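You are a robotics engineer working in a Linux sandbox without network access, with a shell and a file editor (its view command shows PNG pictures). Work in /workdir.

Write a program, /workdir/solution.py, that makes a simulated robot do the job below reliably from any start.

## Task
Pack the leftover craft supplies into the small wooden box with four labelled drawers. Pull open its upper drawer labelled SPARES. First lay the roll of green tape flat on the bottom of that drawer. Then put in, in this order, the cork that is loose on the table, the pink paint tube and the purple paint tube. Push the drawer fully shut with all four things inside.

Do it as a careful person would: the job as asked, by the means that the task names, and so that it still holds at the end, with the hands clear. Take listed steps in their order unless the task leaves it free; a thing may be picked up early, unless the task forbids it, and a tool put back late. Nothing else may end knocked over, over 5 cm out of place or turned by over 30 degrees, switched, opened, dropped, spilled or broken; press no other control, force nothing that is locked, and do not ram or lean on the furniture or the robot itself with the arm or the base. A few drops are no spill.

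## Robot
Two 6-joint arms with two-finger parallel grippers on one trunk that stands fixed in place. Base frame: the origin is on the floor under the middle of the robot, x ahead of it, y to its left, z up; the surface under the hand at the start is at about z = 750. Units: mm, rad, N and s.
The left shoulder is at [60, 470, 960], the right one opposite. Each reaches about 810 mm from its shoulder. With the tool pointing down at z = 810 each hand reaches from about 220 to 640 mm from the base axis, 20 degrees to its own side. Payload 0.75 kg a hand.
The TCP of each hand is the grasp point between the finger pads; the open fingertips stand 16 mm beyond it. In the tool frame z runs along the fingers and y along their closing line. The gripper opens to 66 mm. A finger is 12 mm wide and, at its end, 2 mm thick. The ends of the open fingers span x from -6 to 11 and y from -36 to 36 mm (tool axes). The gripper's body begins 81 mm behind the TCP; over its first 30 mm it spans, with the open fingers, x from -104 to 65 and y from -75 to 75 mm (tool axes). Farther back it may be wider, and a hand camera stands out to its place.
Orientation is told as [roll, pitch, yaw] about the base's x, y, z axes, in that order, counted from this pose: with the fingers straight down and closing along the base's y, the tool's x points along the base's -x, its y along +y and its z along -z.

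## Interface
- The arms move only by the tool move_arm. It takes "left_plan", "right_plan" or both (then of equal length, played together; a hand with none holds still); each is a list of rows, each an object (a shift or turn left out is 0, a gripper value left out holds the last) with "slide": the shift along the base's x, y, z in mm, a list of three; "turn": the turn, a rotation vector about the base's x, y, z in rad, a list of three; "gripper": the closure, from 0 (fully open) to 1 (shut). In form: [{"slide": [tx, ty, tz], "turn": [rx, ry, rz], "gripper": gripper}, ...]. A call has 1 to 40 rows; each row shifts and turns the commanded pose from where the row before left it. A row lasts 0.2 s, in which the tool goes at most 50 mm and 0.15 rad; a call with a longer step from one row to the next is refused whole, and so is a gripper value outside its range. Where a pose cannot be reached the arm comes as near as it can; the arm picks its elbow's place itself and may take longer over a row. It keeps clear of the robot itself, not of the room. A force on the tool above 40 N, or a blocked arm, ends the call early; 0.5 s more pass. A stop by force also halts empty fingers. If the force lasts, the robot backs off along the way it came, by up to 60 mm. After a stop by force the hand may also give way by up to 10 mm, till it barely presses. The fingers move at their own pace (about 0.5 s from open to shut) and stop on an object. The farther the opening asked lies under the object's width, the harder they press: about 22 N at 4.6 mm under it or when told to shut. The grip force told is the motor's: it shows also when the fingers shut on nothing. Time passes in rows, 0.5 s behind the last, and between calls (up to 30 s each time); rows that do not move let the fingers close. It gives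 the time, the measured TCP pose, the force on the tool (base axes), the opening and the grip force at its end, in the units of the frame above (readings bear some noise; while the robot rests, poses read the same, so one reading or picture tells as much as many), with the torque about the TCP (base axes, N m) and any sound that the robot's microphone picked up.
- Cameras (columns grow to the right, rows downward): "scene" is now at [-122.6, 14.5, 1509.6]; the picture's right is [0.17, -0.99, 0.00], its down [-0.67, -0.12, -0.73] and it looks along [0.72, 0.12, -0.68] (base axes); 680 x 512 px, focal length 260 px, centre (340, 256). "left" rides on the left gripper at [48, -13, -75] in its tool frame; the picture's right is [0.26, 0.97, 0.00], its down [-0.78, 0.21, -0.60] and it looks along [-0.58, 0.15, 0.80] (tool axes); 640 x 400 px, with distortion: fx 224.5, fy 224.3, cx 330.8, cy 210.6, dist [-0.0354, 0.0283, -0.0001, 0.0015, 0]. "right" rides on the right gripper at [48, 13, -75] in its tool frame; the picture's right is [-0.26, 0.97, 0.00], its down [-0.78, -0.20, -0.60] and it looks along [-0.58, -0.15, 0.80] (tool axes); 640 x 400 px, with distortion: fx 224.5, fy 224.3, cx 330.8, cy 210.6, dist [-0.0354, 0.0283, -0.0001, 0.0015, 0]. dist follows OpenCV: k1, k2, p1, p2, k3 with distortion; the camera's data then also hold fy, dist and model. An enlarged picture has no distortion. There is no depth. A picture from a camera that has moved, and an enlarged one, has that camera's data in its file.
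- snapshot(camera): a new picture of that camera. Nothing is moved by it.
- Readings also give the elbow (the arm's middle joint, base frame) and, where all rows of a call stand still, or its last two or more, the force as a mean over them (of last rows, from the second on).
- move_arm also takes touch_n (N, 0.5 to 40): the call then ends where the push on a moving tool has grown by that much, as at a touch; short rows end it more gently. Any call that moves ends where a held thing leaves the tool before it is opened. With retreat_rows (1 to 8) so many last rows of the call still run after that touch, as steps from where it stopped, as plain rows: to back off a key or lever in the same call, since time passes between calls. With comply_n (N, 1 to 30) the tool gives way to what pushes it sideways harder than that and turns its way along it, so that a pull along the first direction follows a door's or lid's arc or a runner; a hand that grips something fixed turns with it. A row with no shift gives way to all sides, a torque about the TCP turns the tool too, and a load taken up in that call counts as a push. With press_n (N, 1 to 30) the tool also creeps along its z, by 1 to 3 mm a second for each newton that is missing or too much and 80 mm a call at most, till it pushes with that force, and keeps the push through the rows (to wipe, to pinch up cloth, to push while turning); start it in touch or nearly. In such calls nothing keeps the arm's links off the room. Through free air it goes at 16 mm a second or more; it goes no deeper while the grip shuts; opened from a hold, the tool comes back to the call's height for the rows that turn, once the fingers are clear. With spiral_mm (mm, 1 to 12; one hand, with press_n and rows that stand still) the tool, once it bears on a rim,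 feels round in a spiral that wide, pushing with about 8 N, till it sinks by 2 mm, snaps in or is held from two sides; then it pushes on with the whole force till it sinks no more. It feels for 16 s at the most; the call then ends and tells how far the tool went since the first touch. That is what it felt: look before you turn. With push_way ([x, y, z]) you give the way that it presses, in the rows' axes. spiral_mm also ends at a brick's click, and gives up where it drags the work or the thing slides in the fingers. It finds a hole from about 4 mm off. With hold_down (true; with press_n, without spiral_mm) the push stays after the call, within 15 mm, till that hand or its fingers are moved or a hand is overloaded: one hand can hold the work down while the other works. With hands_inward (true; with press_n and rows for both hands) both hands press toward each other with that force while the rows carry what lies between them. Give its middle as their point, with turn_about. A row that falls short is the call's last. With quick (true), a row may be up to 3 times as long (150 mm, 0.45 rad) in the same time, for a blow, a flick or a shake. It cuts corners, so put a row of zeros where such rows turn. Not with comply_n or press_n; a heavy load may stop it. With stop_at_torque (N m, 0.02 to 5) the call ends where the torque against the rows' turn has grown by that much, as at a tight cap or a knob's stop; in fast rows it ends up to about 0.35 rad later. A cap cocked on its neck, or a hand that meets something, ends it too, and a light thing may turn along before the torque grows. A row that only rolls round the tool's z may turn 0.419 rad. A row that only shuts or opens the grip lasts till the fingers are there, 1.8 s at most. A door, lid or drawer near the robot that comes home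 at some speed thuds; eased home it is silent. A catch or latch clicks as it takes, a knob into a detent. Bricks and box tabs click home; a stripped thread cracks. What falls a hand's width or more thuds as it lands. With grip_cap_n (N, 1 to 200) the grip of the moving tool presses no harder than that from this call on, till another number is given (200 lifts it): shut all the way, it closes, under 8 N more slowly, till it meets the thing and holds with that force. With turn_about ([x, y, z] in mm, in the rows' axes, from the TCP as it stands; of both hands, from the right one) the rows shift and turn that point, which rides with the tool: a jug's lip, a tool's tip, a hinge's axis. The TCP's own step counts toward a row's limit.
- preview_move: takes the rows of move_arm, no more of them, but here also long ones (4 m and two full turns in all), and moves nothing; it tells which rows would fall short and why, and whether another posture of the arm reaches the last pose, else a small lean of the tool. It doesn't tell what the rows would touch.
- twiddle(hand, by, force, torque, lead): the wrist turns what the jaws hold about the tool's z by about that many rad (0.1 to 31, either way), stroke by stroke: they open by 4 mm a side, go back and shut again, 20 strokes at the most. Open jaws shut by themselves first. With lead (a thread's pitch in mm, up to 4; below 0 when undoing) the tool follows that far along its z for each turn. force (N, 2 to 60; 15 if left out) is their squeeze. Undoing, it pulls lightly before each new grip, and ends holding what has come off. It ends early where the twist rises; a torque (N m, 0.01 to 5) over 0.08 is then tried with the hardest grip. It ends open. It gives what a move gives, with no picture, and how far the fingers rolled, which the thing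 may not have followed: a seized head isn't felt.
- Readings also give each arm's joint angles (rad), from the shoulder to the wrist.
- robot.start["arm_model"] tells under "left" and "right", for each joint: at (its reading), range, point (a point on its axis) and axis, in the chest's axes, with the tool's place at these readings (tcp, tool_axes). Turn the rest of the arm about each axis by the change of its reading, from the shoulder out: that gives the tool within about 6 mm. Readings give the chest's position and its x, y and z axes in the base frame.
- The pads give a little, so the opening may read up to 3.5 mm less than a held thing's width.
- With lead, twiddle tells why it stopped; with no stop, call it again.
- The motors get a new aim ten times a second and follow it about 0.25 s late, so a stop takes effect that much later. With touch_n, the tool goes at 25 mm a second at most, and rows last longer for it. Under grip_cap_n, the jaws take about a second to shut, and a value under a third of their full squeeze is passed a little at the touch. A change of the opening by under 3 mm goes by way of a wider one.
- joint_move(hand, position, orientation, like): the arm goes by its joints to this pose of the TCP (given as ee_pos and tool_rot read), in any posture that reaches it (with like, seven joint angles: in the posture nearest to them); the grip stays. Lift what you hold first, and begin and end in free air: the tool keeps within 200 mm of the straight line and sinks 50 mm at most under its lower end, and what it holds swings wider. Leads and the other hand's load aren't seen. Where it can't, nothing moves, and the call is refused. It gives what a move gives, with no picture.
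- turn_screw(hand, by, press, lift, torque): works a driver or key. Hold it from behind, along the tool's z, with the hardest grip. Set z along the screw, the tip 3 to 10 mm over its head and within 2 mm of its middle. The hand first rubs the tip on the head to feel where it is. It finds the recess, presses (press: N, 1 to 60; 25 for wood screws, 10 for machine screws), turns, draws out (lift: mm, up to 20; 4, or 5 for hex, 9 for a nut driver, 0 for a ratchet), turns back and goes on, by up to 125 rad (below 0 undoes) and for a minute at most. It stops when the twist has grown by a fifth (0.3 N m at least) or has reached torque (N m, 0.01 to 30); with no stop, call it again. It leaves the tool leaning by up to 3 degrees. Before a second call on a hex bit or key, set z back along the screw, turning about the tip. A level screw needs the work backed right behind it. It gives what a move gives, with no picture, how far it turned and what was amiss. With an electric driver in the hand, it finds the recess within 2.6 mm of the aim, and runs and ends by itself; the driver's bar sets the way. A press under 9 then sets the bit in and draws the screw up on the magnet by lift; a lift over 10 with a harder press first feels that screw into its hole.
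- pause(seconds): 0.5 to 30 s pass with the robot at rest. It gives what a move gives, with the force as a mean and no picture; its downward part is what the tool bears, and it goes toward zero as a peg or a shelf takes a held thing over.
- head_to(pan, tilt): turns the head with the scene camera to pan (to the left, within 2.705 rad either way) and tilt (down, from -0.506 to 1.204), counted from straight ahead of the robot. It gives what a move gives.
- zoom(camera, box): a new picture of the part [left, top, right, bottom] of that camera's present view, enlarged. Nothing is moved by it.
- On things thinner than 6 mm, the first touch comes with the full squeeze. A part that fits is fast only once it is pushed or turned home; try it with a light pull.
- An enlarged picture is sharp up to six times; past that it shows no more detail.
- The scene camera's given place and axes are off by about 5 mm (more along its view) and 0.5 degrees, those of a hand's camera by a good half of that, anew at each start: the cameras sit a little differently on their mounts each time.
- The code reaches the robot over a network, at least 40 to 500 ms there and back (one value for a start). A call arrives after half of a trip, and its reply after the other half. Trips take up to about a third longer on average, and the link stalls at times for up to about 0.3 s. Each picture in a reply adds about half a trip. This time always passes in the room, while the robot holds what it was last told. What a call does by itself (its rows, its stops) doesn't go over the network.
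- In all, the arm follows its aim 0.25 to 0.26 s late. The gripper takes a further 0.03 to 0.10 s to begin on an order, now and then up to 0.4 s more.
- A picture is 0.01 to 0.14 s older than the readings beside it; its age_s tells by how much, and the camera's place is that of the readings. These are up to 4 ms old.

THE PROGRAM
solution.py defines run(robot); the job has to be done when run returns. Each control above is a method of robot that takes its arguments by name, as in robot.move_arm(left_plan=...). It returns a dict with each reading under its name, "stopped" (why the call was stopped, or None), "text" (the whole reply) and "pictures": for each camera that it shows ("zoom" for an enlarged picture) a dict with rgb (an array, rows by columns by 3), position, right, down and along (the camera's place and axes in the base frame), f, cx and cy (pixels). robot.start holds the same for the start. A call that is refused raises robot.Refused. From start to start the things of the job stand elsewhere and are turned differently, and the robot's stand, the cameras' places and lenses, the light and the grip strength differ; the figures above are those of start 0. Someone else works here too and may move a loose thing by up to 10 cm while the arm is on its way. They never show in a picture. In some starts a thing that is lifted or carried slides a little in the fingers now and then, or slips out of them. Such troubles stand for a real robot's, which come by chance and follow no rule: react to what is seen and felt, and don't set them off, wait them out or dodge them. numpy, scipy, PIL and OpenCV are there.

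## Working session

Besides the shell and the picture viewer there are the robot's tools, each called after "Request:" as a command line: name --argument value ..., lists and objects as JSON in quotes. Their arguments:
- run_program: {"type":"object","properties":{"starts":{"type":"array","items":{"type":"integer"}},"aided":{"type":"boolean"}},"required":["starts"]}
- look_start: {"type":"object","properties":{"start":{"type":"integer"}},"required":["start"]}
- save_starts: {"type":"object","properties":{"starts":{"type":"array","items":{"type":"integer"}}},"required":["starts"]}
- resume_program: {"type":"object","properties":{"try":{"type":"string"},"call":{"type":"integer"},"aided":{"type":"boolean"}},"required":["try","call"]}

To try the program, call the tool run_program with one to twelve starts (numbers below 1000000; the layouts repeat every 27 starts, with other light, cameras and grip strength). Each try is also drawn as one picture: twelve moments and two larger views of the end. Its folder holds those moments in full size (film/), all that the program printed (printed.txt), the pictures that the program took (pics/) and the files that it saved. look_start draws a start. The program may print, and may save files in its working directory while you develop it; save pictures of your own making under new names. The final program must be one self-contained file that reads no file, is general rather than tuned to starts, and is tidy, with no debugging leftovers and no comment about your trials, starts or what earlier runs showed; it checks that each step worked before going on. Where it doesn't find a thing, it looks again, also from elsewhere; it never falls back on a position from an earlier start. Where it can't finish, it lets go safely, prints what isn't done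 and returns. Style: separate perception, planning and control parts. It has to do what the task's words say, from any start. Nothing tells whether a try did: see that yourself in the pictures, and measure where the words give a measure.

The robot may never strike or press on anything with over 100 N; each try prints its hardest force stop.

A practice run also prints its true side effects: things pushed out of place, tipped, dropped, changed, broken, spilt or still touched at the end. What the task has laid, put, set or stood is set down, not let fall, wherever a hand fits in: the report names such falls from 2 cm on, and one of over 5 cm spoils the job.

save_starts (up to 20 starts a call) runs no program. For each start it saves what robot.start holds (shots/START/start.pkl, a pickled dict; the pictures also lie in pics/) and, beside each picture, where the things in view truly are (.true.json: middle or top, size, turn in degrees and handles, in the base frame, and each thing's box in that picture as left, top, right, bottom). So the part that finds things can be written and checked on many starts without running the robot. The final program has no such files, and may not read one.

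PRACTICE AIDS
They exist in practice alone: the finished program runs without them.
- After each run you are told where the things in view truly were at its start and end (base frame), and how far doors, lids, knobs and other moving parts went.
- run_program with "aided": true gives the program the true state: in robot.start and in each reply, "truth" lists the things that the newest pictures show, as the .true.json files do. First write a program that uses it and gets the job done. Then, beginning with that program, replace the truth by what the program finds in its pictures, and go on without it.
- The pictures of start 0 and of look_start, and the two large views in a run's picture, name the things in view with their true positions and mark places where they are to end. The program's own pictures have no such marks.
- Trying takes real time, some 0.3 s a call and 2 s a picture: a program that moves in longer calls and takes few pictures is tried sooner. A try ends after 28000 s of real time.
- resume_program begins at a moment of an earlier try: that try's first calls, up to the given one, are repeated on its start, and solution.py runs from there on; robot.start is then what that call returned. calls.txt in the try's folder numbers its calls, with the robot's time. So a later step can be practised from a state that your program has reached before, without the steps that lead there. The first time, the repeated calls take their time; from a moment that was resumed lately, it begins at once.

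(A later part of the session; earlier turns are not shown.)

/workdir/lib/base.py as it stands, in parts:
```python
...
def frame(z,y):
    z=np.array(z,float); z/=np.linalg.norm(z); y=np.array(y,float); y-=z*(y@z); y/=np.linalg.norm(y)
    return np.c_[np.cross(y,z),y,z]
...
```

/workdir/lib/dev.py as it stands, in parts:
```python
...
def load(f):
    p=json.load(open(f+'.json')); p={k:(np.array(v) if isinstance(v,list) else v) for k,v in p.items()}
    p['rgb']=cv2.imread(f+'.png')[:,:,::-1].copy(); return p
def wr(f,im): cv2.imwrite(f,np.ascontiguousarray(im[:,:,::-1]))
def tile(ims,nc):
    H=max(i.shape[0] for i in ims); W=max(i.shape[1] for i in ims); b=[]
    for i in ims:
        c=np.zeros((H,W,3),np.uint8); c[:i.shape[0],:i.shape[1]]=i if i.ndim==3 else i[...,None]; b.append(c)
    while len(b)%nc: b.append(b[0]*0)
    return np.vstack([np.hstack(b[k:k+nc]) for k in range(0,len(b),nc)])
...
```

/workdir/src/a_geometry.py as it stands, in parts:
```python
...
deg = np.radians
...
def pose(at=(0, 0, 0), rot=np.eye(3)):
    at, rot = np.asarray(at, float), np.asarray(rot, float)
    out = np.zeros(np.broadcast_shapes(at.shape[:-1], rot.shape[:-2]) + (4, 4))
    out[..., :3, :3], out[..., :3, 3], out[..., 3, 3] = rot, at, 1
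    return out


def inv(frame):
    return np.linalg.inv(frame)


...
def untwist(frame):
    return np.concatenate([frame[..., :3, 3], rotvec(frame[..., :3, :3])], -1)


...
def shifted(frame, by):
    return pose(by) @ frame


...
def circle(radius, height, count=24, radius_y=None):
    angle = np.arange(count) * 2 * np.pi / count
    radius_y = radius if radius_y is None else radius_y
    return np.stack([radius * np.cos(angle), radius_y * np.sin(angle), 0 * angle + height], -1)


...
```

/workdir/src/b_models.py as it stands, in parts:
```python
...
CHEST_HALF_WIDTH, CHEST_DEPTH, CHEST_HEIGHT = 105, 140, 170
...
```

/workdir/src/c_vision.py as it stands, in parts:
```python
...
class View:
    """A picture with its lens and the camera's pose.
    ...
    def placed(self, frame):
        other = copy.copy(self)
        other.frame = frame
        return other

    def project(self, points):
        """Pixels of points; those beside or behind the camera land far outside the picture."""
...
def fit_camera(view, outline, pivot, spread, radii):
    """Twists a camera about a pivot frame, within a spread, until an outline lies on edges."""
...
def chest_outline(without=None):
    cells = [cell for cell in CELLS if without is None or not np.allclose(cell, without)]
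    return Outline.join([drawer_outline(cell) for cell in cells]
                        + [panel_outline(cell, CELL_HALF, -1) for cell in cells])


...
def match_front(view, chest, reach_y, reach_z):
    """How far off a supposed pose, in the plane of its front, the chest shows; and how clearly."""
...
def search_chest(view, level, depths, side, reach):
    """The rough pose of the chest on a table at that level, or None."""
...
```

```bash
cd /workdir && cat src/e_supplies.py src/g_planning.py
```

```text
# =================================================================================================
# Perception: the supplies
# =================================================================================================

# How a part's tones differ from those around it; None stands for any difference.
GREEN, PALE, PAINTED = np.array([[0, -3.5, 0], [0, 0, -4], [0, 1.8, -1.8]], np.float32)
ANY_TONE = np.array([6, 10, 10], np.float32)
COMPASS = circle(1, 0, 24)[:, :2]


def visible_parts(body):
    """Convex parts of a body, each with the cue by which its outline shows."""
    first, last = body.sections[[0, -1], 0]
    if body.name == "tape":
        return [(body.loft(99, 32), GREEN), (body.ring(last, 24, 0.66), -GREEN)]
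    if body.name == "cork":
        ends = [body.ring(first), body.ring(last)]
        top = [(max(ends, key=lambda ring: ring[0, 2]), None)] if body.round else []
        return [(np.vstack(ends), None)] + top
    return [(body.loft(45, 16, span=(first + 14.5, last)), PALE),
            (body.loft(99, 12, span=(first, first + 11)), PALE),
            (body.loft(99, 16, span=(first + 17.5, -4.3)), PAINTED)]


def coloured(view, name):
    """The pixels that may belong to a supply (of a tube, to its painted band)."""
    red, yellow = view.tones[..., 1], view.tones[..., 2]
    if name == "tape":
        return (red < -0.04) & (yellow > 0.15)
    if name == "pink tube":
        return (red - yellow > 0.4) & (red + yellow > 0.12) & (yellow < 0.12)
    if name == "purple tube":
        return (red - yellow > 0.35) & (red + yellow < 0.12)
    return (red > 0.1) & (red < 0.8) & (yellow > 0.3) & (yellow < 1.0)


def outline_match(view, parts, frames):
    """For each pose, the shares of the parts' outlines that show as edges, and that are in view."""
    scale = view.scale_at(frames[:, :3, 3].mean(axis=0))
    matched = in_view = total = 0
    for points, cue in parts:
        pixels = view.project(apply(frames, points)).astype(np.float32)
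        corners = np.take_along_axis(pixels, (pixels @ COMPASS.T).argmax(axis=1)[..., None], 1)
        sides = np.roll(corners, -1, axis=1) - corners
        spots = corners[:, :, None] + sides[:, :, None] * (np.arange(5)[:, None] + 0.5) / 5
        outward = unit(sides[:, :, None, ::-1] * [1, -1])
        length = norm(sides, axis=-1)[..., None] / 5
        shown = view.shows(spots) * length
        for reach, weight in ((max(1.2, 0.8 * scale), 0.65), (max(2.5, 2.2 * scale), 0.35)):
            inside, outside, beyond = (sample(view.tones, spots + k * reach * outward)
                                       for k in (-1, 1, 3))
            if cue is None:
                drift = (outside - beyond) * ANY_TONE
                edge = (np.tanh(norm((inside - outside) * ANY_TONE - drift, axis=-1))
                        - 0.4 * np.tanh(norm(drift, axis=-1) / 2))
            else:
                edge = np.tanh((inside - outside) @ cue)
            matched = matched + weight * np.sum(edge * shown, axis=(1, 2))
        in_view, total = in_view + shown.sum(axis=(1, 2)), total + 5 * length.sum(axis=(1, 2))
    return matched / total, in_view / total


Found = namedtuple("Found", "thing quality in_view")


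def fit_thing(views, thing, pivot, reach, stiffness=0.0):
    """Twists a thing about a pivot frame, by up to reach (six numbers), to suit the views."""
    parts, reach = visible_parts(thing.body), np.array(reach, float)
    free = np.flatnonzero(reach)

    def frames(shares):
        change = np.zeros((shares.shape[1], 6))
        change[:, free] = shares.T * reach[free]
        return pivot @ twist(change) @ inv(pivot) @ thing.frame

    def match(shares):
        return np.mean([outline_match(view, parts, frames(shares)) for view in views], axis=0)

    def cost(shares):
        matched, in_view = match(shares)
        return 100 * (0.25 * in_view - matched) + stiffness * np.sum(shares ** 2, axis=0)

    best = minimise(cost, [(-1, 1)] * len(free), 30 * len(free), 6 * len(free) + 8)[0][:, None]
    matched, in_view = match(best)[:, 0]
    return Found(Thing(thing.body, frames(best)[0]), matched / max(in_view, 0.05), in_view)


def spots_of(view, name, scale):
    """Pixels around which a supply may be, the likeliest first."""
    mask = coloured(view, name) & (view.hidden == 0)
    if name == "cork":
        def blur(sigma):
            return cv2.GaussianBlur(view.tones, (0, 0), sigma * scale)

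        bold = norm((blur(4) - blur(12)) * ANY_TONE, axis=-1)
        size = int(24 * scale) | 1
        bold = bold * (cv2.blur(mask.astype(np.float32), (size // 2,) * 2) > 0.9)
        rows, columns = np.nonzero((bold == cv2.dilate(bold, np.ones((size, size)))) & (bold > 0.35))
        return np.column_stack([columns, rows])[np.argsort(-bold[rows, columns])]
    size = int(5 * scale) | 1
    mask = cv2.morphologyEx(mask.astype(np.uint8), cv2.MORPH_CLOSE, np.ones((size, size)))
    _, _, stats, _ = cv2.connectedComponentsWithStats(mask)
    blobs = stats[1:][stats[1:, 4] > 40 * scale ** 2]
    blobs = blobs[np.argsort(-blobs[:, 4])]
    return blobs[:, :2] + blobs[:, 2:4] / 2


def search_level(view, name, level, centre, allowed):
    """The best match for a supply that rests on a level, where allowed(point) holds."""
    bodies = SUPPLIES[name]
    spots = [view.on_level(pixel, level + bodies[0].height)
             for pixel in spots_of(view, name, view.scale_at(centre))]
    best = None
    for spot in [spot for spot in spots if allowed(spot)][:6]:
        for body in bodies:
            pivot = pose(view.on_level(view.project(spot), level + body.height))
            band = X * 17 if "tube" in name else np.zeros(3)
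            reach = 8 if "tube" in name else 16
            found = fit_thing([view], Thing(body, pivot @ pose(band)), pivot,
                              (reach, reach, 0, 0, 0, 0 if body.round else 3.6))
            if found.in_view > 0.4 and (best is None or found.quality > best.quality):
                best = found
    return best


def clutter(view):
    """Points of the table that the picture shows covered by something other than wood."""
    points = grid(np.arange(-480, 280, 2.0), np.arange(-680, 680, 2.0), [0])
    pixels = view.project(points).reshape(-1, 680, 2)
    odd = np.any(np.abs(sample(view.tones, pixels)[..., 1:] - (0.32, 0.58)) > 0.27, axis=-1)
    odd = cv2.morphologyEx(np.uint8(odd & view.shows(pixels)), cv2.MORPH_OPEN, np.ones((5, 5)))
    return points[odd.ravel() > 0]


# =================================================================================================
# Planning
# =================================================================================================

def box_distance(points, low, high):
    """Signed distance to a box, along the axis on which it is largest."""
    gaps = [np.abs(points[..., k] - np.float32((low[k] + high[k]) / 2))
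            - np.float32((high[k] - low[k]) / 2) for k in range(3)]
    return np.maximum(np.maximum(gaps[0], gaps[1]), gaps[2])


def carried(frames, points):
    """apply() in single precision, laid out so that each coordinate is quick to reach."""
    ends = np.vstack([points.T, np.ones(len(points))]).astype(np.float32)
    return np.swapaxes(frames[..., :3, :].astype(np.float32) @ ends, -1, -2)


def shortfall(value, wanted):
    return np.maximum(wanted - value, 0) ** 2


class Room:
    """What a hand must keep clear of: the chest, its drawer, and what lies about."""

    CORNER, CELL, SHAPE = np.array([-500.0, -700.0]), 2.0, (400, 700)
    CLUTTER_HEIGHT = 30

    def __init__(self, drawer, things, covered):
        self.drawer = drawer
        self.heights = np.zeros((2,) + self.SHAPE, np.float32)
        self.heights[1] = drawer.floor
        self.heights[self._index(covered)] = self.CLUTTER_HEIGHT
        for thing in things:
            points = apply(thing.frame, thing.body.filling())
            np.maximum.at(self.heights, self._index(points), points[:, 2])
        disc = cv2.getStructuringElement(cv2.MORPH_ELLIPSE, (5, 5))
        self.padded = np.stack([cv2.dilate(layer, disc) for layer in self.heights])

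    def _index(self, points):
        low, high = self.drawer.box()
        in_drawer = box_distance(points, low, high + Z * 500) < 0
        return (in_drawer.astype(int),) + tuple(
            np.clip((points[..., k] - self.CORNER[k]) / self.CELL, 0, self.SHAPE[k] - 1).astype(int)
            for k in (0, 1))

    def ground(self, points, padded=True):
        """The height of what lies under the points."""
        return (self.padded if padded else self.heights)[self._index(points)]

    def wall_distance(self, points):
        """Distance from the chest, its knobs and the drawer, all taken as solid."""
        return np.min([box_distance(points, *box)
                       for box in [CHEST_BOX, self.drawer.box()] + self.drawer.knobs()], axis=0)

    def entry_distance(self, points):
        """Distance from the walls for what may only be in the drawer or above it."""
        low, high = self.drawer.box(DRAWER_WALL)
        over_rim = np.minimum(points[..., 2] - self.drawer.rim, box_distance(points, *CHEST_BOX))
        under_top = -box_distance(points, low - Z * 50, high + Z * 6)
        in_mouth = -box_distance(points, low - Z * 50, (0, high[1], 999))
        return np.maximum(over_rim, np.maximum(under_top, in_mouth))

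    def clearance(self, paths, points, entering=False, ground_margin=0.0):
        """The least clearance of points along paths; the ground may come closer by a margin."""
        points = carried(paths, points)
        walls = self.entry_distance(points) if entering else self.wall_distance(points)
        above = points[..., 2] - self.ground(points) + ground_margin
        return np.minimum(walls, above).min(axis=(0, -1))

    def resting_level(self, frames, points):
        """The highest level that bears a thing on every side of its middle."""
        ground = self.ground(points, padded=False)
        sides = (points - frames[:, None, :3, 3]) @ circle(1, 0, 8).T > 2
        return np.where(sides, ground[..., None], 0).max(axis=1).min(axis=-1)


# A grasp is the pose of a thing in the tool frame. A way leads out of a place, by the mm of rise.
Pick = namedtuple("Pick", "frame grasp cost")
Place = namedtuple("Place", "tool way clearance fall cost")
Plan = namedtuple("Plan", "hand thing grasp aside cost")


def first_of(batch):
    return type(batch)(*(field[0] for field in batch))


class Planner:
    """Finds poses for one hand that are in reach and keep clear of the room."""

    CLEARANCE, EASY_SPAN, APPROACH, ENTRY = 7.0, 574.0, 55.0, 85.0
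    PICK_BOUNDS = [(-4, 4), (-deg(58), deg(58)), (0, 1), (0, 1)]

    def __init__(self, hand, calibration, room):
        self.hand, self.calibration, self.room = hand, calibration, room
        self.kinematics = calibration.kinematics[hand]
        self.shoulder = apply(calibration.base(), self.kinematics.shoulder)

    def _reach(self, tools):
        return apply(tools, -Z * self.kinematics.hand) - self.shoulder

    def _strain(self, tools):
        """A cost for poses near the end of the arm's reach or of a joint's range."""
        joints = self.calibration.joints(self.hand, tools)
        low, high = self.kinematics.limits.T
        slack = np.minimum(np.minimum(joints - low, high - joints).min(-1), joints[..., 4])
        return (shortfall(self.EASY_SPAN, norm(self._reach(tools), axis=-1)) / 8
                + 400 * shortfall(slack, 0.3))

    def within_reach(self, tool):
        """The pose, drawn back toward the shoulder as far as its reach requires."""
        reach = self._reach(tool)
        outward = reach * [1, 1, 0]
        excess = norm(outward) - np.sqrt((self.EASY_SPAN - 8) ** 2 - reach[2] ** 2)
        return shifted(tool, -unit(outward) * max(excess, 0))

    def heading_to(self, point):
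        return np.arctan2(*(point - self.shoulder)[1::-1])

    def route(self, start, target, load, step):
        """Poses of a way over the table, for a hand whose fingers and load are these points."""
        points = np.vstack([load, HOUSING])
        ends = np.stack([start, target])
        wanted = min(20, self.room.clearance(ends[:, None], points)[0] - 1)

        def over(level, back):
            stops = [self.within_reach(shifted(end, (-back, 0, max(0, level - end[2, 3]))))
                     for end in ends]
            stops = [start, shifted(start, -X * back)] + stops + [target]
            return np.concatenate([self._swing(a, b, step) for a, b in zip(stops, stops[1:])])

        def cost(path):
            return len(path) + shortfall(self.room.clearance(path[:, None], points)[0], wanted)

        return min((over(level, back) for level in (125, 175, 225, 275) for back in (0, 70)),
                   key=cost)

    def _swing(self, start, end, step):
        first, last = self.calibration.joints(self.hand, np.stack([start, end]))
        travel = np.abs(last - first) * [600, 600, 450, 250, 250, 250]
        count = int(np.ceil(max(norm(travel[3:]), norm(end[:3, 3] - start[:3, 3])) / step - 0.01))
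        return self.calibration.tool(self.hand, np.linspace(first, last, count + 1))[1:]

    def knob_grip(self):
        """The tool's pose for holding the knob, and its cost over the drawer's whole travel."""
        drawer = self.room.drawer
        rot = tool_rotation(0, deg([55, 62, 69, 76]), 0)
        tools = pose(drawer.knob - rot @ PAD, rot)
        ends = pose(np.outer([drawer.out, drawer.out - DRAWER_TRAVEL], X))[:, None] @ tools
        cost = (self._strain(ends).max(axis=0) + np.arange(len(rot))
                + norm(self._reach(ends[0]), axis=-1) / 30)
        return tools[cost.argmin()], cost.min()

    def _table_cost(self, body, tools):
        path = tools @ pose(np.outer([0, 0.4, 1], -Z * self.APPROACH))[:, None]
        clearance = np.minimum(
            self.room.clearance(path, finger_points(body.gape), ground_margin=self.CLEARANCE + 1),
            self.room.clearance(path, HOUSING))
        return 2 * shortfall(clearance, self.CLEARANCE) + self._strain(tools)

    def _pick(self, thing, flip, variables):
        """The variables are the yaw (of a round thing), the lean, and where it is pinched."""
        yaw, lean, along, height = variables
        body = thing.body
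        rot = tool_rotation(0, lean, flip * np.pi)
        tip_drop = -(rot[:, 2] @ (finger_edges(0)[0, 0] - PAD).T).min(axis=-1)
        level = np.interp(height, (0, 1), body.tip_heights) + tip_drop - body.height
        spot = body.pinch[0] + np.outer(along, body.pinch[1] - body.pinch[0])
        tools = pose(np.column_stack([spot, level]) - rot @ PAD, rot)
        frames = thing.frame @ pose(rot=turn(np.outer(yaw * body.round, Z)))
        cost = self._table_cost(body, frames @ tools) + 3 * lean ** 2 + height + (1 - along) ** 2
        return Pick(frames, inv(tools), cost)

    def _place(self, body, grasp, variables):
        """The variables are the place, yaw and tilt, the gap to the ground and the way's slant."""
        x, y, yaw, roll, pitch, gap, slant_x, slant_y = variables
        room = self.room
        rot = Rotation.from_euler("ZYX", np.column_stack([yaw, pitch, roll])).as_matrix()
        frames = pose(np.column_stack([x, y, 0 * x + room.drawer.rim]), rot)
        points = carried(frames, body.points)
        frames[:, 2, 3] += gap - (points[..., 2] - room.ground(points)).min(axis=-1)
        fall = frames[:, 2, 3] - body.height - room.resting_level(frames, points)
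        headroom = room.drawer.rim - apply(frames, body.points)[..., 2].max(axis=-1)
        way = np.column_stack([slant_x, slant_y, 1 + 0 * x])
        rises = np.array([0, 0.1, 0.2, 0.32, 0.45, 0.6, 0.8, 1]) * self.ENTRY
        path = pose(rises[:, None, None] * way) @ frames
        tools = path @ inv(grasp)
        clearance = np.min([
            room.clearance(path, body.points, True, self.CLEARANCE),
            room.clearance(tools[[0, 1, 2, 4]], finger_points(body.loose), True, 4),
            room.clearance(tools[[0, 3]], HOUSING)], axis=0)
        sideways = np.sum(way * tools[0, :, :3, 1], axis=-1)
        cost = (shortfall(clearance, self.CLEARANCE) + 0.09 * shortfall(2, fall)
                + shortfall(headroom, 4) / 2 + self._strain(tools[[0, -1]]).max(axis=0)
                + 12 * sideways ** 2 + 8 * (roll ** 2 + pitch ** 2) + slant_x ** 2 + slant_y ** 2)
        return Place(tools[0], way, clearance, fall, cost)

    def _place_bounds(self, body):
        low, high = self.room.drawer.box(DRAWER_WALL + 10)
        roll, pitch = deg((28, 20) if body.round else (55, 35))
        return [(low[0], high[0]), (low[1], high[1]), (-4, 4), (-roll, roll), (-pitch, pitch),
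                (1.5, 18), (-1.1, 0.5), (-0.8, 0.8)]

    def place(self, body, grasp):
        """The best place in the drawer for a thing that is held so."""
        def cost(variables):
            return self._place(body, grasp, variables).cost

        tries = [minimise(cost, self._place_bounds(body), 80, 70, seed) for seed in range(3)]
        return first_of(self._place(body, grasp, min(tries, key=lambda t: t[1])[0][:, None]))

    def into_drawer(self, thing, flip, seed):
        """A grasp that suits both the pick and some place in the drawer."""
        def cost(variables):
            pick = self._pick(thing, flip, variables[:4])
            return pick.cost + self._place(thing.body, pick.grasp, variables[4:]).cost

        best, total = minimise(cost, self.PICK_BOUNDS + self._place_bounds(thing.body), 96, 90, seed)
        pick = first_of(self._pick(thing, flip, best[:4, None]))
        return Plan(self.hand, Thing(thing.body, pick.frame), pick.grasp, None, total)

    def aside(self, thing, flip, spot):
        """A grasp and a free place near a spot on the table to move a thing to."""
        body = thing.body

        def frames(x, y, yaw):
            return pose(np.column_stack([x, y, 0 * x + body.height]), turn(np.outer(yaw, Z)))

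        def cost(variables):
            pick, goal = self._pick(thing, flip, variables[:4]), frames(*variables[4:])
            around = carried(goal, circle(norm(body.points, axis=1).max() + 20, 0))
            crowded = np.mean(self.room.ground(around) > 1, axis=-1)
            crowded += np.mean(self.room.ground(carried(goal, body.points)) > 1, axis=-1)
            return (pick.cost + self._table_cost(body, goal @ inv(pick.grasp)) + 200 * crowded
                    + norm(goal[:, :2, 3] - spot, axis=-1) / 25
                    + 3 * variables[6] ** 2 * (not body.round))

        bounds = self.PICK_BOUNDS + [(spot[0] - 70, spot[0] + 50), (spot[1] - 120, spot[1] + 120),
                                     (-4, 4)]
        best, total = minimise(cost, bounds, 84, 60)
        pick = first_of(self._pick(thing, flip, best[:4, None]))
        return Plan(self.hand, Thing(body, pick.frame), pick.grasp, frames(*best[4:, None])[0],
                    total)

    def can_reach(self, thing):
        return norm(thing.frame[:3, 3] - self.shoulder) < self.EASY_SPAN + 190


def plan_move(planners, thing):
    """The plan for a thing on the table: into the drawer, or first to a handier place."""
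    def direct(thing, seeds):
        return min((planner.into_drawer(thing, flip, seed) for planner in planners
                    if planner.can_reach(thing) for flip in (0, 1) for seed in seeds),
                   key=lambda plan: plan.cost, default=Plan(None, thing, None, None, np.inf))

    best = direct(thing, [0])
    if best.cost > 10:
        best = min(best, direct(thing, [1, 2]), key=lambda plan: plan.cost)
    if best.cost > 26:
        detour = plan_aside(planners, thing)
        if detour and direct(Thing(thing.body, detour.aside), [0, 1]).cost + 10 < best.cost:
            return detour
    return best if best.cost < 70 else None


def plan_aside(planners, thing):
    shoulders = np.mean([planner.shoulder for planner in planners], axis=0)
    spot = shoulders[:2] + 280 * unit(-shoulders[:2])
    plans = [planner.aside(thing, flip, spot) for planner in planners
             if planner.can_reach(thing) for flip in (0, 1)]
    return min((plan for plan in plans if plan.cost < 45), key=lambda plan: plan.cost, default=None)
```

```bash
cd /workdir && cat src/h_control.py src/k_task.py; cat lib/trace.py lib/dev.py lib/mk.sh
```

```text
# =================================================================================================
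# Control: arms and cameras
# =================================================================================================

class Link:
    """Calls the robot and keeps its newest readings."""

    def __init__(self, robot):
        self.robot, self.readings = robot, dict(robot.start)

    def call(self, control, **arguments):
        reply = getattr(self.robot, control)(**arguments)
        self.readings.update(reply)
        return reply

    def read_tool(self, hand):
        rot = Rotation.from_euler("xyz", self.readings[hand + "_tool_rot"]).as_matrix()
        return pose(self.readings[hand + "_ee_pos"], rot @ TOOL_DOWN)


class Arm:
    """Leads a soft arm along a path, commanding ahead by what friction and sag hold it back."""

    REVERSAL = np.array([2, 1.5, 4, 6, 6, 6]) / 1000
    LEARNING = 0.4

    def __init__(self, hand, link, calibration):
        self.hand, self.link, self.calibration = hand, link, calibration
        self.kinematics = calibration.kinematics[hand]
        self.bias, self.sense = np.zeros(6), np.zeros(6)
        self.commanded = pose(link.read_tool(hand)[:3, 3], TOOL_DOWN)

    @property
    def joints(self):
        return self.kinematics.inverse(self.link.read_tool(self.hand))

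    @property
    def tool(self):
        return self.calibration.tool(self.hand, self.joints)

    @property
    def opening(self):
        return self.link.readings[self.hand + "_gripper_width"]

    def _lag(self, joints):
        shoulder, elbow = self.kinematics.gravity_load(joints)
        sag = np.array([0, 10.4 - 4.7 * shoulder, 3.8 * elbow - 13.7, 0, 0, 0])
        friction = np.array([2.4, 12.2 + 1.35 * shoulder, 6.5, 2, 4, 2])
        return self.bias + (sag + friction * self.sense) / 1000

    def _rows(self, path):
        rows, before = [], self.joints
        for joints in path:
            self.sense = np.clip(self.sense + (joints - before) / self.REVERSAL, -1, 1)
            for aim in interpolate(self.commanded,
                                   self.kinematics.forward(joints + self._lag(joints)), 48, 0.14):
                rows.append({"slide": list(aim[:3, 3] - self.commanded[:3, 3]),
                             "turn": list(rotvec(aim[:3, :3] @ self.commanded[:3, :3].T))})
                self.commanded = aim
            before = joints
        return rows

    def _send(self, rows, **options):
        for first in range(0, len(rows), 40):
            plan = {self.hand + "_plan": rows[first:first + 40]}
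            stopped = self.link.call("move_arm", **plan, **options)["stopped"]
            if stopped:
                self.sense[:] = 0
                self.commanded = self.kinematics.forward(self.joints + self._lag(self.joints))
                return stopped
        return None

    def follow(self, poses, free=True):
        """Goes through world poses, one a row. Returns why it was stopped, or None."""
        path = self.calibration.joints(self.hand, np.asarray(poses))
        stopped = self._send(self._rows(path))
        if free and not stopped:
            self.bias += self.LEARNING * (path[-1] - self.joints) * np.abs(self.sense)
        return stopped

    def go(self, target, step=35, free=True):
        return self.follow(interpolate(self.tool, target, step, step * 0.0035), free)

    def settle(self, target, tolerance=1.8):
        """Goes to a pose in free air, and corrects what it misses by."""
        for _ in range(3):
            stopped = self.go(target, 10)
            if stopped or norm(self.tool[:3, 3] - target[:3, 3]) < tolerance:
                return stopped
        return None

    def set_opening(self, opening, **options):
        closure = float(np.clip(1 - opening / FULL_OPENING, 0, 1))
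        return self._send([{"gripper": closure}], **options)


class Eyes:
    """Takes pictures and places them in the world."""

    def __init__(self, link):
        self.link, self.scene = link, None
        start = link.readings
        self.told_mounts, mounts = {}, {}
        for hand in HANDS:
            view = View(start["pictures"][hand])
            told = self.told_mounts[hand] = inv(link.read_tool(hand)) @ view.frame
            found = find_mount(view.placed(told), start[hand + "_gripper_width"])
            mounts[hand] = told if found is None else found
        self.calibration = Calibration(
            {hand: Kinematics(start["arm_model"][hand], np.array(start["chest position"]))
             for hand in HANDS}, mounts)

    def face(self, pan, tilt):
        self.link.call("head_to", pan=pan, tilt=tilt)
        self.scene = View(self.link.call("snapshot", camera="scene")["pictures"]["scene"])

    def zoom(self, point, half_width):
        """An enlarged scene picture that spans so many mm to each side of a point."""
        size = self.scene.size
        half = size / size[0] * np.clip(half_width * self.scene.scale_at(point), 57, size[0] / 2)
        middle = np.clip(self.scene.project(point), half, size - half)
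        box = [int(edge) for edge in np.concatenate([middle - half, middle + half])]
        reply = self.link.call("zoom", camera="scene", box=box)
        return View(reply["pictures"]["zoom"]).placed(self.scene.frame)

    def from_hand(self, arm):
        """A hand picture with the fingers masked, and the joint readings that go with it."""
        view = View(self.link.call("snapshot", camera=arm.hand)["pictures"][arm.hand])
        joints = arm.kinematics.inverse(view.frame @ inv(self.told_mounts[arm.hand]))
        view = view.placed(self.calibration.camera(arm.hand, joints))
        tool = self.calibration.tool(arm.hand, joints)
        view.hide(apply(tool, finger_edges(arm.opening)[:, :4]).reshape(2, -1, 3), 3)
        return view, joints


# =================================================================================================
# Control: the job
# =================================================================================================

class Setback(Exception):
    """A step went wrong in a way that calls for a fresh look."""


class Failure(Exception):
    """The job cannot go on."""


class Packer:
    LABEL = "SPARES"
    ATTEMPTS = 8
    SURE = {"tape": 0.55, "cork": 0.4, "pink tube": 0.5, "purple tube": 0.5}

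    def __init__(self, robot):
        self.link = Link(robot)
        self.eyes = Eyes(self.link)
        self.calibration = self.eyes.calibration
        self.arms = {hand: Arm(hand, self.link, self.calibration) for hand in HANDS}
        self.drawer, self.shut_reading = None, 0.0
        self.loose, self.packed, self.covered = {}, {}, np.zeros((0, 3))

    # ---- moving ----

    def planner(self, hand, without=None):
        things = [thing for name, thing in {**self.loose, **self.packed}.items() if name != without]
        return Planner(hand, self.calibration, Room(self.drawer, things, self.covered))

    def travel(self, arm, target, held=None):
        load = finger_points(arm.opening)
        if held:
            load = np.vstack([load, held.points])
        planner = self.planner(arm.hand, held and held.body.name)
        self.check(arm.follow(planner.route(arm.tool, target, load, 25 if held else 38)))

    @staticmethod
    def check(stopped):
        if stopped:
            raise Setback(stopped)

    def parking_pose(self, arm):
        side = np.sign(arm.kinematics.shoulder[1])
        return self.calibration.base() @ pose((310, 520 * side, TABLE_LEVEL + 330), TOOL_DOWN)

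    def park(self):
        for arm in self.arms.values():
            target = self.parking_pose(arm)
            if norm(arm.tool[:3, 3] - target[:3, 3]) > 60:
                self.travel(arm, target)

    # ---- looking ----

    def find_chest(self):
        for arm in self.arms.values():
            arm.go(self.parking_pose(arm), 40)
        for pan, side in ((0.05, 50), (0.45, 400), (-0.35, -300)):
            self.eyes.face(pan, 0.8)
            view = self.eyes.zoom(np.array([500, side, TABLE_LEVEL + 40]), 420)
            chest = search_chest(view, TABLE_LEVEL, (450, 550, 650), side, 250)
            if chest is not None and self.anchor_to(chest):
                return
        raise Failure("the chest was not found")

    def anchor_to(self, chest):
        view = self.eyes.zoom(apply(chest, (-30, 0, 90)), 200)
        view = view.placed(inv(chest) @ view.frame)
        view = view.placed(shifted(view.frame, -match_front(view, np.eye(4), 30, 30)[0]))
        fit = fit_camera(view, chest_outline(), pose(Z * CHEST_HEIGHT / 2),
                         np.array([10, 10, 10, deg(0.5), deg(0.5), deg(4)]), (8, 5, 3, 2))
        if fit is None or fit.share < 0.6:
            return False
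        view = view.placed(fit.frame)
        cell = max(CELLS[CELLS[:, 1] > CHEST_HEIGHT / 2],
                   key=lambda cell: label_likeness(view, cell, self.LABEL))
        self.drawer, self.shut_reading = Drawer(cell, 0.0), drawer_travel(view, cell) or 0.0
        self.calibration.chest_guess, self.eyes.scene = chest, self.eyes.scene.placed(fit.frame)
        return True

    def track_chest(self):
        """Measures where the chest stands now and how far the drawer is out."""
        view = self.eyes.zoom(np.array([-30, 0, 90]), 200)
        rest = copy.copy(view)
        rest.hide([box_corners(*Drawer(self.drawer.cell, DRAWER_TRAVEL).box())])
        spread = np.array([10, 10, 0.01, 1e-5, 1e-5, deg(3)])
        steps = np.arange(-20, 21.0)
        shift, _ = best_shift(rest, chest_outline(self.drawer.cell), grid(steps, steps, [0]), 2)
        fit = fit_camera(rest.placed(shifted(view.frame, -shift)), chest_outline(self.drawer.cell),
                         np.eye(4), spread, (6, 3, 2))
        if fit and fit.share > 0.6:
            motion = view.frame @ inv(fit.frame)
            self.calibration.follow_chest(motion)
            self.eyes.scene, view = self.eyes.scene.placed(fit.frame), view.placed(fit.frame)
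        travel = drawer_travel(view, self.drawer.cell)
        if travel is None:
            raise Setback("the drawer's label is not in view")
        self.set_drawer(travel - self.shut_reading)

    def set_drawer(self, out):
        motion = pose(X * (self.drawer.out - out))
        self.packed = {name: thing.moved(motion) for name, thing in self.packed.items()}
        self.drawer = Drawer(self.drawer.cell, out)

    def hide_chest(self, view):
        boxes = [CHEST_BOX, self.drawer.box()] + self.drawer.knobs()
        view.hide([np.maximum(box_corners(*box), (-999, -999, 0)) for box in boxes])

    def search_views(self, views):
        """The supplies that the views show on the table."""
        base = inv(self.calibration.base())

        def on_table(point):
            return 150 < apply(base, point)[0] and point[0] < 130 and abs(point[1]) < 600

        things = {}
        for view in views:
            self.hide_chest(view)
        for name in sorted(set(SUPPLIES) - set(self.packed), reverse=True):
            matches = [search_level(view, name, 0, view.on_level(view.centre, 0), on_table)
                       for view in views]
            best = max(filter(None, matches), key=lambda m: m.quality * m.in_view, default=None)
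            if best and best.quality > self.SURE[name]:
                things[name] = best.thing
                for view in views:
                    view.hide([best.thing.points])
        return things

    def survey(self):
        """Parks the hands and looks the table over."""
        self.park()
        self.track_chest()
        base = self.calibration.base()
        views = [self.eyes.zoom(apply(base, (410, side, TABLE_LEVEL)), 310) for side in (260, -210)]
        self.loose = self.search_views(views)
        self.covered = np.vstack([clutter(view) for view in views])

    def calibrate(self, arm):
        """Looks at the shut chest from several poses, to learn how the arm's readings err."""
        side, planner, good = np.sign(arm.kinematics.shoulder[1]), self.planner(arm.hand), 0
        for x, y, z, heading, lean, roll in ((-215, 110, 150, 0, 0, -20), (-155, 60, 100, -30, 20, -10),
                                             (-85, 0, 185, -45, 30, -40), (-105, 0, 125, 0, 50, 0),
                                             (-65, 0, 120, 0, 55, 0), (-60, 0, 130, -45, 30, -25)):
            rot = tool_rotation(*deg([heading * side, lean, roll * side]))
            target = planner.within_reach(pose((x, y * side + self.drawer.cell[0] / 2, z), rot))
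            self.travel(arm, target)
            view, joints = self.eyes.from_hand(arm)
            if good < 2:
                view = view.placed(shifted(view.frame, -match_front(view, np.eye(4), 40, 30)[0]))
            spread = np.repeat((12, deg(3)) if good < 2 else (5, deg(1.5)), 3)
            fit = fit_camera(view, chest_outline(), view.frame, spread, (10, 6, 3, 2)[good > 1:])
            if fit and fit.share > 0.65:
                self.calibration.add(arm.hand, joints, fit)
                good += 1
        if good < 3:
            raise Setback(f"the {arm.hand} hand does not see the chest well")

    def look_at(self, arm, thing):
        """Where a thing on the table is, as the hand sees it from nearby."""
        view, _ = self.eyes.from_hand(arm)
        self.hide_chest(view)
        found = fit_thing([view], thing, pose(thing.frame[:3, 3]),
                          (10, 10, 0, 0, 0, 0 if thing.body.round else 0.2))
        if found.quality < 0.85 * self.SURE[thing.body.name] or found.in_view < 0.4:
            raise Setback(f"the {thing.body.name} is no longer where it was")
        return found.thing

    def look_in_hand(self, arm, held):
        """How a thing lies in the fingers now."""
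        self.check_hold(arm, held.body)
        view, joints = self.eyes.from_hand(arm)
        view = view.placed(inv(self.calibration.tool(arm.hand, joints)) @ view.frame)
        found = fit_thing([view], held, pose(PAD), (12, 3, 12, 0.15, 0.5, 0.15), stiffness=3)
        sure = found.quality > 0.8 * self.SURE[held.body.name] and found.in_view > 0.25
        return found.thing if sure else held

    def look_in_drawer(self, arm, thing):
        """Where a thing has come to rest in the drawer, or None if it is not seen there."""
        planner = self.planner(arm.hand)
        above = np.array([-45, self.drawer.cell[0], self.drawer.rim + 45])
        heading = planner.heading_to(above)
        rot = tool_rotation(heading, deg(40), heading - np.sign(heading) * deg(150))
        self.check(arm.set_opening(FULL_OPENING))
        self.travel(arm, planner.within_reach(pose(above, rot)))
        view, _ = self.eyes.from_hand(arm)
        return thing

    # ---- handling ----

    def check_hold(self, arm, body):
        if not 0.5 * body.width < arm.opening < 1.6 * body.width + 3:
            raise Setback(f"the {body.name} is not in the fingers")

    def slide_drawer(self, out):
        """Takes the drawer by its knob and moves it till it is out so far."""
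        grips = {hand: self.planner(hand).knob_grip() for hand in HANDS}
        hand = min(grips, key=lambda hand: grips[hand][1])
        arm, grip = self.arms[hand], grips[hand][0]
        self.travel(arm, grip @ pose(-Z * 45))
        self.check(arm.set_opening(38))
        self.check(arm.settle(grip @ pose(-Z * 14)))
        self.check(arm.go(grip, 5))
        self.check(arm.set_opening(0))
        if not 1.2 * KNOB_RADIUS < arm.opening < 2.3 * KNOB_RADIUS:
            raise Setback("the fingers missed the knob")
        grip, start = arm.tool, self.drawer.out
        for stage, step in ((out + np.sign(start - out) * min(10, abs(start - out) / 2), 6), (out, 2)):
            stopped = arm.go(shifted(grip, X * (start - stage)), step, free=False)
            self.set_drawer(start + grip[0, 3] - arm.tool[0, 3])
            self.check(stopped)
        self.check(arm.set_opening(38))
        self.check(arm.go(arm.tool @ pose(-Z * 45), 12))

    def take(self, arm, plan):
        """Picks a thing up from the table. Returns it as it lies in the tool frame."""
        thing, reach = plan.thing, inv(plan.grasp)
        self.travel(arm, thing.frame @ reach @ pose(-Z * Planner.APPROACH))
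        self.check(arm.set_opening(FULL_OPENING))
        thing = self.look_at(arm, thing)
        self.check(arm.set_opening(thing.body.gape))
        self.check(arm.settle(thing.frame @ reach @ pose(-Z * 32)))
        thing = self.look_at(arm, thing)
        target = thing.frame @ reach
        self.check(arm.go(target @ pose(-Z * 14), 8))
        self.check(arm.go(target, 5, free=False))
        if arm.tool[2, 3] - target[2, 3] > 1.5:
            self.check(arm.go(shifted(target, -Z * 2), 3, free=False))
        held = thing.moved(inv(arm.tool))
        self.check(arm.set_opening(0))
        self.check_hold(arm, thing.body)
        del self.loose[thing.body.name]
        self.check(arm.go(shifted(target @ pose(-Z * 20), Z * 15), 8, free=False))
        self.check_hold(arm, thing.body)
        return held

    def set_aside(self, arm, held, goal):
        self.travel(arm, shifted(goal @ inv(held.frame), Z * 45), held)
        held = self.look_in_hand(arm, held)
        target = goal @ inv(held.frame)
        self.check(arm.go(shifted(target, Z * 12), 10))
        self.check(arm.go(target, 4, free=False))
        self.check(arm.set_opening(held.body.gape))
        self.check(arm.go(target @ pose(-Z * Planner.APPROACH), 12))

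    def stow(self, arm, held):
        """Sets a held thing down in the drawer."""
        name, body = held.body.name, held.body
        planner = self.planner(arm.hand)
        place = planner.place(body, held.frame)
        for _ in range(3):
            self.travel(arm, shifted(place.tool, place.way * Planner.ENTRY), held)
            before, held = held, self.look_in_hand(arm, held)
            if np.abs(held.points - before.points).max() < 2:
                break
            place = planner.place(body, held.frame)
        for rise in (66, 40, 14):
            self.check(arm.go(shifted(place.tool, place.way * rise), 7))
        self.check(arm.go(place.tool, 3.5, free=False))
        released = held.moved(arm.tool)
        self.check(arm.set_opening(body.loose))
        self.check(arm.go(shifted(place.tool, place.way * 20), 4, free=False))
        self.check(arm.go(shifted(place.tool, place.way * Planner.ENTRY), 10))
        yaw = np.arctan2(released.frame[1, 0], released.frame[0, 0])
        level = place.tool @ held.frame
        resting = Thing(body, flat_pose(*released.frame[:2, 3], level[2, 3] - place.fall, yaw))
        self.packed[name] = resting
        self.packed[name] = self.look_in_drawer(arm, resting)

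    def recover(self):
        """Lets go and brings the hands into free air."""
        for arm in self.arms.values():
            arm.set_opening(min(FULL_OPENING, arm.opening + 8))
            if arm.tool[2, 3] < 200:
                arm.go(shifted(arm.tool @ pose(-Z * 40), Z * 30), 8, free=False)

    # ---- the steps ----

    def retry(self, step, *arguments):
        """Repeats a step until it reports that its aim is met."""
        for _ in range(self.ATTEMPTS):
            try:
                if step(*arguments):
                    return
            except Setback as setback:
                print("trying again:", setback)
                self.recover()
        raise Failure("too many setbacks")

    def open_drawer(self):
        self.survey()
        if self.drawer.out > DRAWER_TRAVEL - 4:
            return True
        self.slide_drawer(DRAWER_TRAVEL - 0.5)
        return False

    def shut_drawer(self):
        self.park()
        self.track_chest()
        if self.drawer.out < 0.8:
            return True
        self.slide_drawer(-2)
        return False

    def pack(self, name):
        self.retry(self.open_drawer)
        if name not in self.loose:
            raise Setback(f"the {name} was not found")
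        plan = plan_move([self.planner(hand, name) for hand in HANDS], self.loose[name])
        if plan is None:
            raise Failure(f"the {name} is out of reach")
        arm = self.arms[plan.hand]
        held = self.take(arm, plan)
        if plan.aside is not None:
            self.set_aside(arm, held, plan.aside)
            return False
        self.stow(arm, held)
        return True

    def work(self):
        self.find_chest()
        for arm in self.arms.values():
            self.calibrate(arm)
            self.park()
        for name in SUPPLIES:
            self.retry(self.pack, name)
        self.retry(self.shut_drawer)


def run(robot):
    packer = Packer(robot)
    try:
        packer.work()
    except (Failure, Setback) as problem:
        print("not done:", problem)

import pickle,time,sys
np.set_printoptions(precision=1,suppress=True,linewidth=250)
LOG=[]; TXT=open('trace.txt','w'); P={}; NC=[0]
def say(*a): print(NC[0],*a,file=TXT,flush=True)
def wrap(cls,name,after):
    f=getattr(cls,name) if cls else globals()[name]
    def g(*a,**k):
        r=f(*a,**k); after(r,*a,**k); return r
    setattr(cls,name,g) if cls else globals().__setitem__(name,g)
def caller():
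    f=sys._getframe(); n=[]
    while f:
        if isinstance(f.f_locals.get('self'),Packer) and f.f_code.co_name not in('retry','work','check','<listcomp>','<dictcomp>'): n.append(f.f_code.co_name)
        f=f.f_back
    return '<'.join(n[:2])
def tw(F): t=untwist(F); return np.r_[t[:3],np.degrees(t[3:])]
def st(th): return None if th is None else (th.body.name,SUPPLIES[th.body.name].index(th.body),th.frame)
def keep(v,cam):
    p=P['p']; LOG.append(dict(n=NC[0],tag=caller(),cam=cam,rgb=cv2.imencode('.png',v.rgb)[1],pic={k:x for k,x in P['pic'].items() if k!='rgb'},frame=v.frame,tools={h:a.tool for h,a in p.arms.items()},open={h:a.opening for h,a in p.arms.items()},base=p.calibration.base(),drawer=p.drawer and tuple(p.drawer),truth=P.get('truth'),fits=[],packed=[st(t) for t in p.packed.values()],joints={h:a.joints for h,a in p.arms.items()},mounts=p.calibration.mounts))
def on_call(r,s,control,**k):
    NC[0]+=1
    if r.get('pictures'): P['pic']=list(r['pictures'].values())[0]
    P['truth']=r.get('truth')
    t=r.get('text','')
    if r.get('stopped'): say('STOPPED',r['stopped']); print(NC[0],'STOPPED',caller(),r['stopped'])
    for l in t.splitlines():
        if any(w in l.lower() for w in('sound','thud','click','heard','short')): say('TEXT',l[:200])
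wrap(Link,'call',on_call)
wrap(Packer,'__init__',lambda r,s,robot:P.__setitem__('p',s))
wrap(Eyes,'zoom',lambda r,s,*a:keep(r,'zoom')); wrap(Eyes,'from_hand',lambda r,s,arm:keep(r[0],arm.hand))
def on_follow(r,s,poses,free=True):
    T=np.asarray(poses)[-1]; e=s.tool
    say(caller(),s.hand[0],len(poses),T[:3,3],'err',e[:3,3]-T[:3,3],'%.1f'%np.degrees(angle_between(e,T)),'F',s.link.readings[s.hand+'_force'],'w',s.opening,'el %.2f'%s.joints[2],r or '')
wrap(Arm,'follow',on_follow)
wrap(Arm,'set_opening',lambda r,s,o,**k:say(caller(),'opening',round(o,1),'->',s.opening,'tcp',s.tool[:3,3]))
def on_add(r,s,h,q,f): say('sight',h,'%.2f'%f.share,'res',tw(inv(f.frame)@s.camera(h,q)))
wrap(Calibration,'add',on_add)
wrap(Calibration,'follow_chest',lambda r,s,m:say('chest moved',tw(m),'total',tw(s.motion)))
wrap(Packer,'track_chest',lambda r,s:say('drawer out %.1f'%s.drawer.out))
wrap(Packer,'search_views',lambda r,s,v:say('loose',{n:t.frame[:3,3] for n,t in r.items()}))
wrap(None,'search_level',lambda r,v,n,*a:say('  search',n,r and (r.thing.frame[:3,3],SUPPLIES[n].index(r.thing.body),'%.2f %.2f'%(r.quality,r.in_view))))
def on_fit(r,views,thing,*a,**k):
    c=caller()
    if 'search' in c: return
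    say('  fit',c,thing.body.name,'moved',r.thing.frame[:3,3]-thing.frame[:3,3],np.degrees(rotvec(r.thing.frame[:3,:3]@thing.frame[:3,:3].T)),'%.2f %.2f'%(r.quality,r.in_view))
    LOG[-1]['fits'].append((st(thing),st(r.thing),r.quality,r.in_view,views[0].frame))
wrap(None,'fit_thing',on_fit)
wrap(None,'plan_move',lambda r,pl,th:say('PLAN',th.body.name,r and (r.hand,'%.1f'%r.cost,'aside' if r.aside is not None else '','lean %.0f'%np.degrees(np.arccos(-r.grasp[2,2])))))
wrap(Planner,'place',lambda r,s,b,g:say('PLACE',b.name,'cost %.1f clear %.1f fall %.1f'%(r.cost,r.clearance,r.fall),'at',(r.tool@g)[:3,3],'ypr',Rotation.from_matrix((r.tool@g)[:3,:3]).as_euler('ZYX',degrees=True),'way',r.way))
_run=run
def run(robot):
    t=time.time()
    try: _run(robot)
    finally:
        pickle.dump(LOG,open('log.pkl','wb')); print('real %.0f s, cpu %.0f s'%(time.time()-t,time.process_time()))
import glob,sys,pickle,json
_src=''.join(open(f).read() for f in sorted(glob.glob('/workdir/src/*.py')))
open('/tmp/joined.py','w').write(_src)
exec(compile(_src,'/tmp/joined.py','exec'))
np.set_printoptions(precision=2,suppress=True,linewidth=220)
def load(f):
    p=json.load(open(f+'.json')); p={k:(np.array(v) if isinstance(v,list) else v) for k,v in p.items()}
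    p['rgb']=cv2.imread(f+'.png')[:,:,::-1].copy(); return p
def wr(f,im): cv2.imwrite(f,np.ascontiguousarray(im[:,:,::-1]))
def tile(ims,nc):
    H=max(i.shape[0] for i in ims); W=max(i.shape[1] for i in ims); b=[]
    for i in ims:
        c=np.zeros((H,W,3),np.uint8); c[:i.shape[0],:i.shape[1]]=i if i.ndim==3 else i[...,None]; b.append(c)
    while len(b)%nc: b.append(b[0]*0)
    return np.vstack([np.hstack(b[k:k+nc]) for k in range(0,len(b),nc)])
def gridim(im,res,step,a0=0,b0=0,sa=1,sb=1):
    im=im.copy(); o=im.copy()
    for k in range(0,int(im.shape[1]/res)+1,step):
        cv2.line(o,(int(k*res),0),(int(k*res),im.shape[0]),(0,255,255),1); cv2.putText(im,str(a0+sa*k),(int(k*res)+1,12),0,.38,(255,255,255),1)
    for k in range(0,int(im.shape[0]/res)+1,step):
        cv2.line(o,(0,int(k*res)),(im.shape[1],int(k*res)),(0,255,255),1); cv2.putText(im,str(b0+sb*k),(1,int(k*res)-2),0,.38,(255,255,255),1)
    return cv2.addWeighted(im,.75,o,.25,0)
def reading(rd,h): return pose(rd[h+'_ee_pos'],Rotation.from_euler('xyz',rd[h+'_tool_rot']).as_matrix()@TOOL_DOWN)

def nominal(cx,cy):
    s=pickle.load(open('/workdir/shots/0/start.pkl','rb'))
    K={h:Kinematics(s['arm_model'][h],np.array(s['chest position'])) for h in HANDS}
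    c=Calibration(K,None); c.chest_guess=flat_pose(cx-70,cy,750,0); return c
def overlay(v,things,box=None,sc=1,cols=((0,255,255),(0,0,255),(255,255,255),(255,0,0))):
    im=cv2.resize(v.rgb,None,fx=sc,fy=sc,interpolation=cv2.INTER_CUBIC)
    hid=cv2.resize(v.hidden,None,fx=sc,fy=sc,interpolation=cv2.INTER_NEAREST)>0; im[hid]=im[hid]*.6+np.array([0,0,60])
    for t,c in zip(things,cols*3):
        if t is None: continue
        for P,_ in visible_parts(t.body):
            px=(v.project(apply(t.frame,P))+.5)*sc-.5
            cv2.polylines(im,[np.round(cv2.convexHull(px.astype(np.float32))*16).astype(np.int32)],True,c,1,cv2.LINE_AA,4)
    return im if box is None else im[max(0,int(box[1]*sc)):int(box[3]*sc),max(0,int(box[0]*sc)):int(box[2]*sc)]
def crop(v,things,P,mm=60,out=300):
    u,w=v.project(P); r=mm*v.scale_at(np.array(P,float)); sc=max(1,round(out/2/r,1))
    im=overlay(v,things,None,sc); M=np.array([[out/2/r/sc,0,out/2-(u+.5)*out/2/r],[0,out/2/r/sc,out/2-(w+.5)*out/2/r]])
    return cv2.warpAffine(im,M,(out,out))
def label(im,t): cv2.putText(im,t,(3,14),0,.45,(0,0,0),3); cv2.putText(im,t,(3,14),0,.45,(255,255,255),1); return im
#!/bin/sh
cat /workdir/src/*.py "$@" > /workdir/solution.py
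```

```bash
cd /workdir && ls runs/012_start8 runs/012_start8/pics && cat runs/012_start8/trace.txt && cat runs/012_start8/calls.txt | cut -c1-250
```

```text
runs/012_start8:
calls.txt
film
film.png
log.pkl
pics
printed.txt
solution.py
trace.txt

runs/012_start8/pics:
000_left.json
000_left.png
000_right.json
000_right.png
000_scene.json
000_scene.png
005_scene.json
005_scene.png
006_zoom.json
006_zoom.png
007_zoom.json
007_zoom.png
009_scene.json
009_scene.png
010_zoom.json
010_zoom.png
012_scene.json
012_scene.png
013_zoom.json
013_zoom.png
014_zoom.json
014_zoom.png
1 find_chest l 11 [ 310.  520. 1080.] err [-1.  -0.3  3.2] 1.1 F [-9.5, -2.2, -5.0] w 66.0 el 1.84 
2 find_chest r 11 [ 310. -520. 1080.] err [1.1 0.5 3.9] 1.1 F [-10.6, 2.7, -7.6] w 66.1 el 1.83 
1 2.9 s move_arm
2 5.9 s move_arm
3 7.2 s head_to
4 7.4 s snapshot
5 7.8 s zoom
6 8.6 s zoom
7 10.3 s head_to
8 10.5 s snapshot
9 10.9 s zoom
10 13.2 s head_to
11 13.4 s snapshot
12 13.8 s zoom
13 14.6 s zoom
```

```bash
cd /workdir && cat > /tmp/t1.py <<'E'
exec(open('lib/dev.py').read())
v=View(load('runs/012_start8/pics/006_zoom')); print(v.size,v.focal,v.frame)
ch=search_chest(v,750,(450,550,650),50,250); print(ch)
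w=View(load('runs/012_start8/pics/007_zoom')); print(w.size,w.focal)
w=w.placed(inv(ch)@w.frame); s=match_front(w,np.eye(4),30,30); print(s)
w=w.placed(shifted(w.frame,-s[0]))
fit=fit_camera(w, chest_outline(), pose(Z * CHEST_HEIGHT / 2), np.array([10, 10, 10, deg(0.5), deg(0.5), deg(4)]), (8, 5, 3, 2))
print(fit and fit.share, untwist(fit.frame@inv(w.frame)))
im=w.rgb.copy()
for p in w.placed(fit.frame).project(chest_outline().points): cv2.circle(im,tuple(p.astype(int)),1,(0,255,255),-1)
for p in w.project(chest_outline().points): cv2.circle(im,tuple(p.astype(int)),1,(255,0,255),-1)
wr('view/a.png',tile([v.rgb,im],2))
E
python /tmp/t1.py
```

```text
[680 512] [767.7 767.7] [[   0.05   -0.72    0.7  -124.  ]
 [  -1.     -0.04    0.04    4.3 ]
 [   0.     -0.7    -0.72 1505.3 ]
 [   0.      0.      0.      1.  ]]
[[  0.98   0.21   0.   474.31]
 [ -0.21   0.98   0.    52.94]
 [  0.     0.     1.   750.  ]
 [  0.     0.     0.     1.  ]]
[680 512] [1483. 1483.]
(array([ 0., -2., 28.]), np.float32(0.2516529))
0.3333333333333333 [-6.55 -2.55 10.48  0.   -0.02 -0.04]
```

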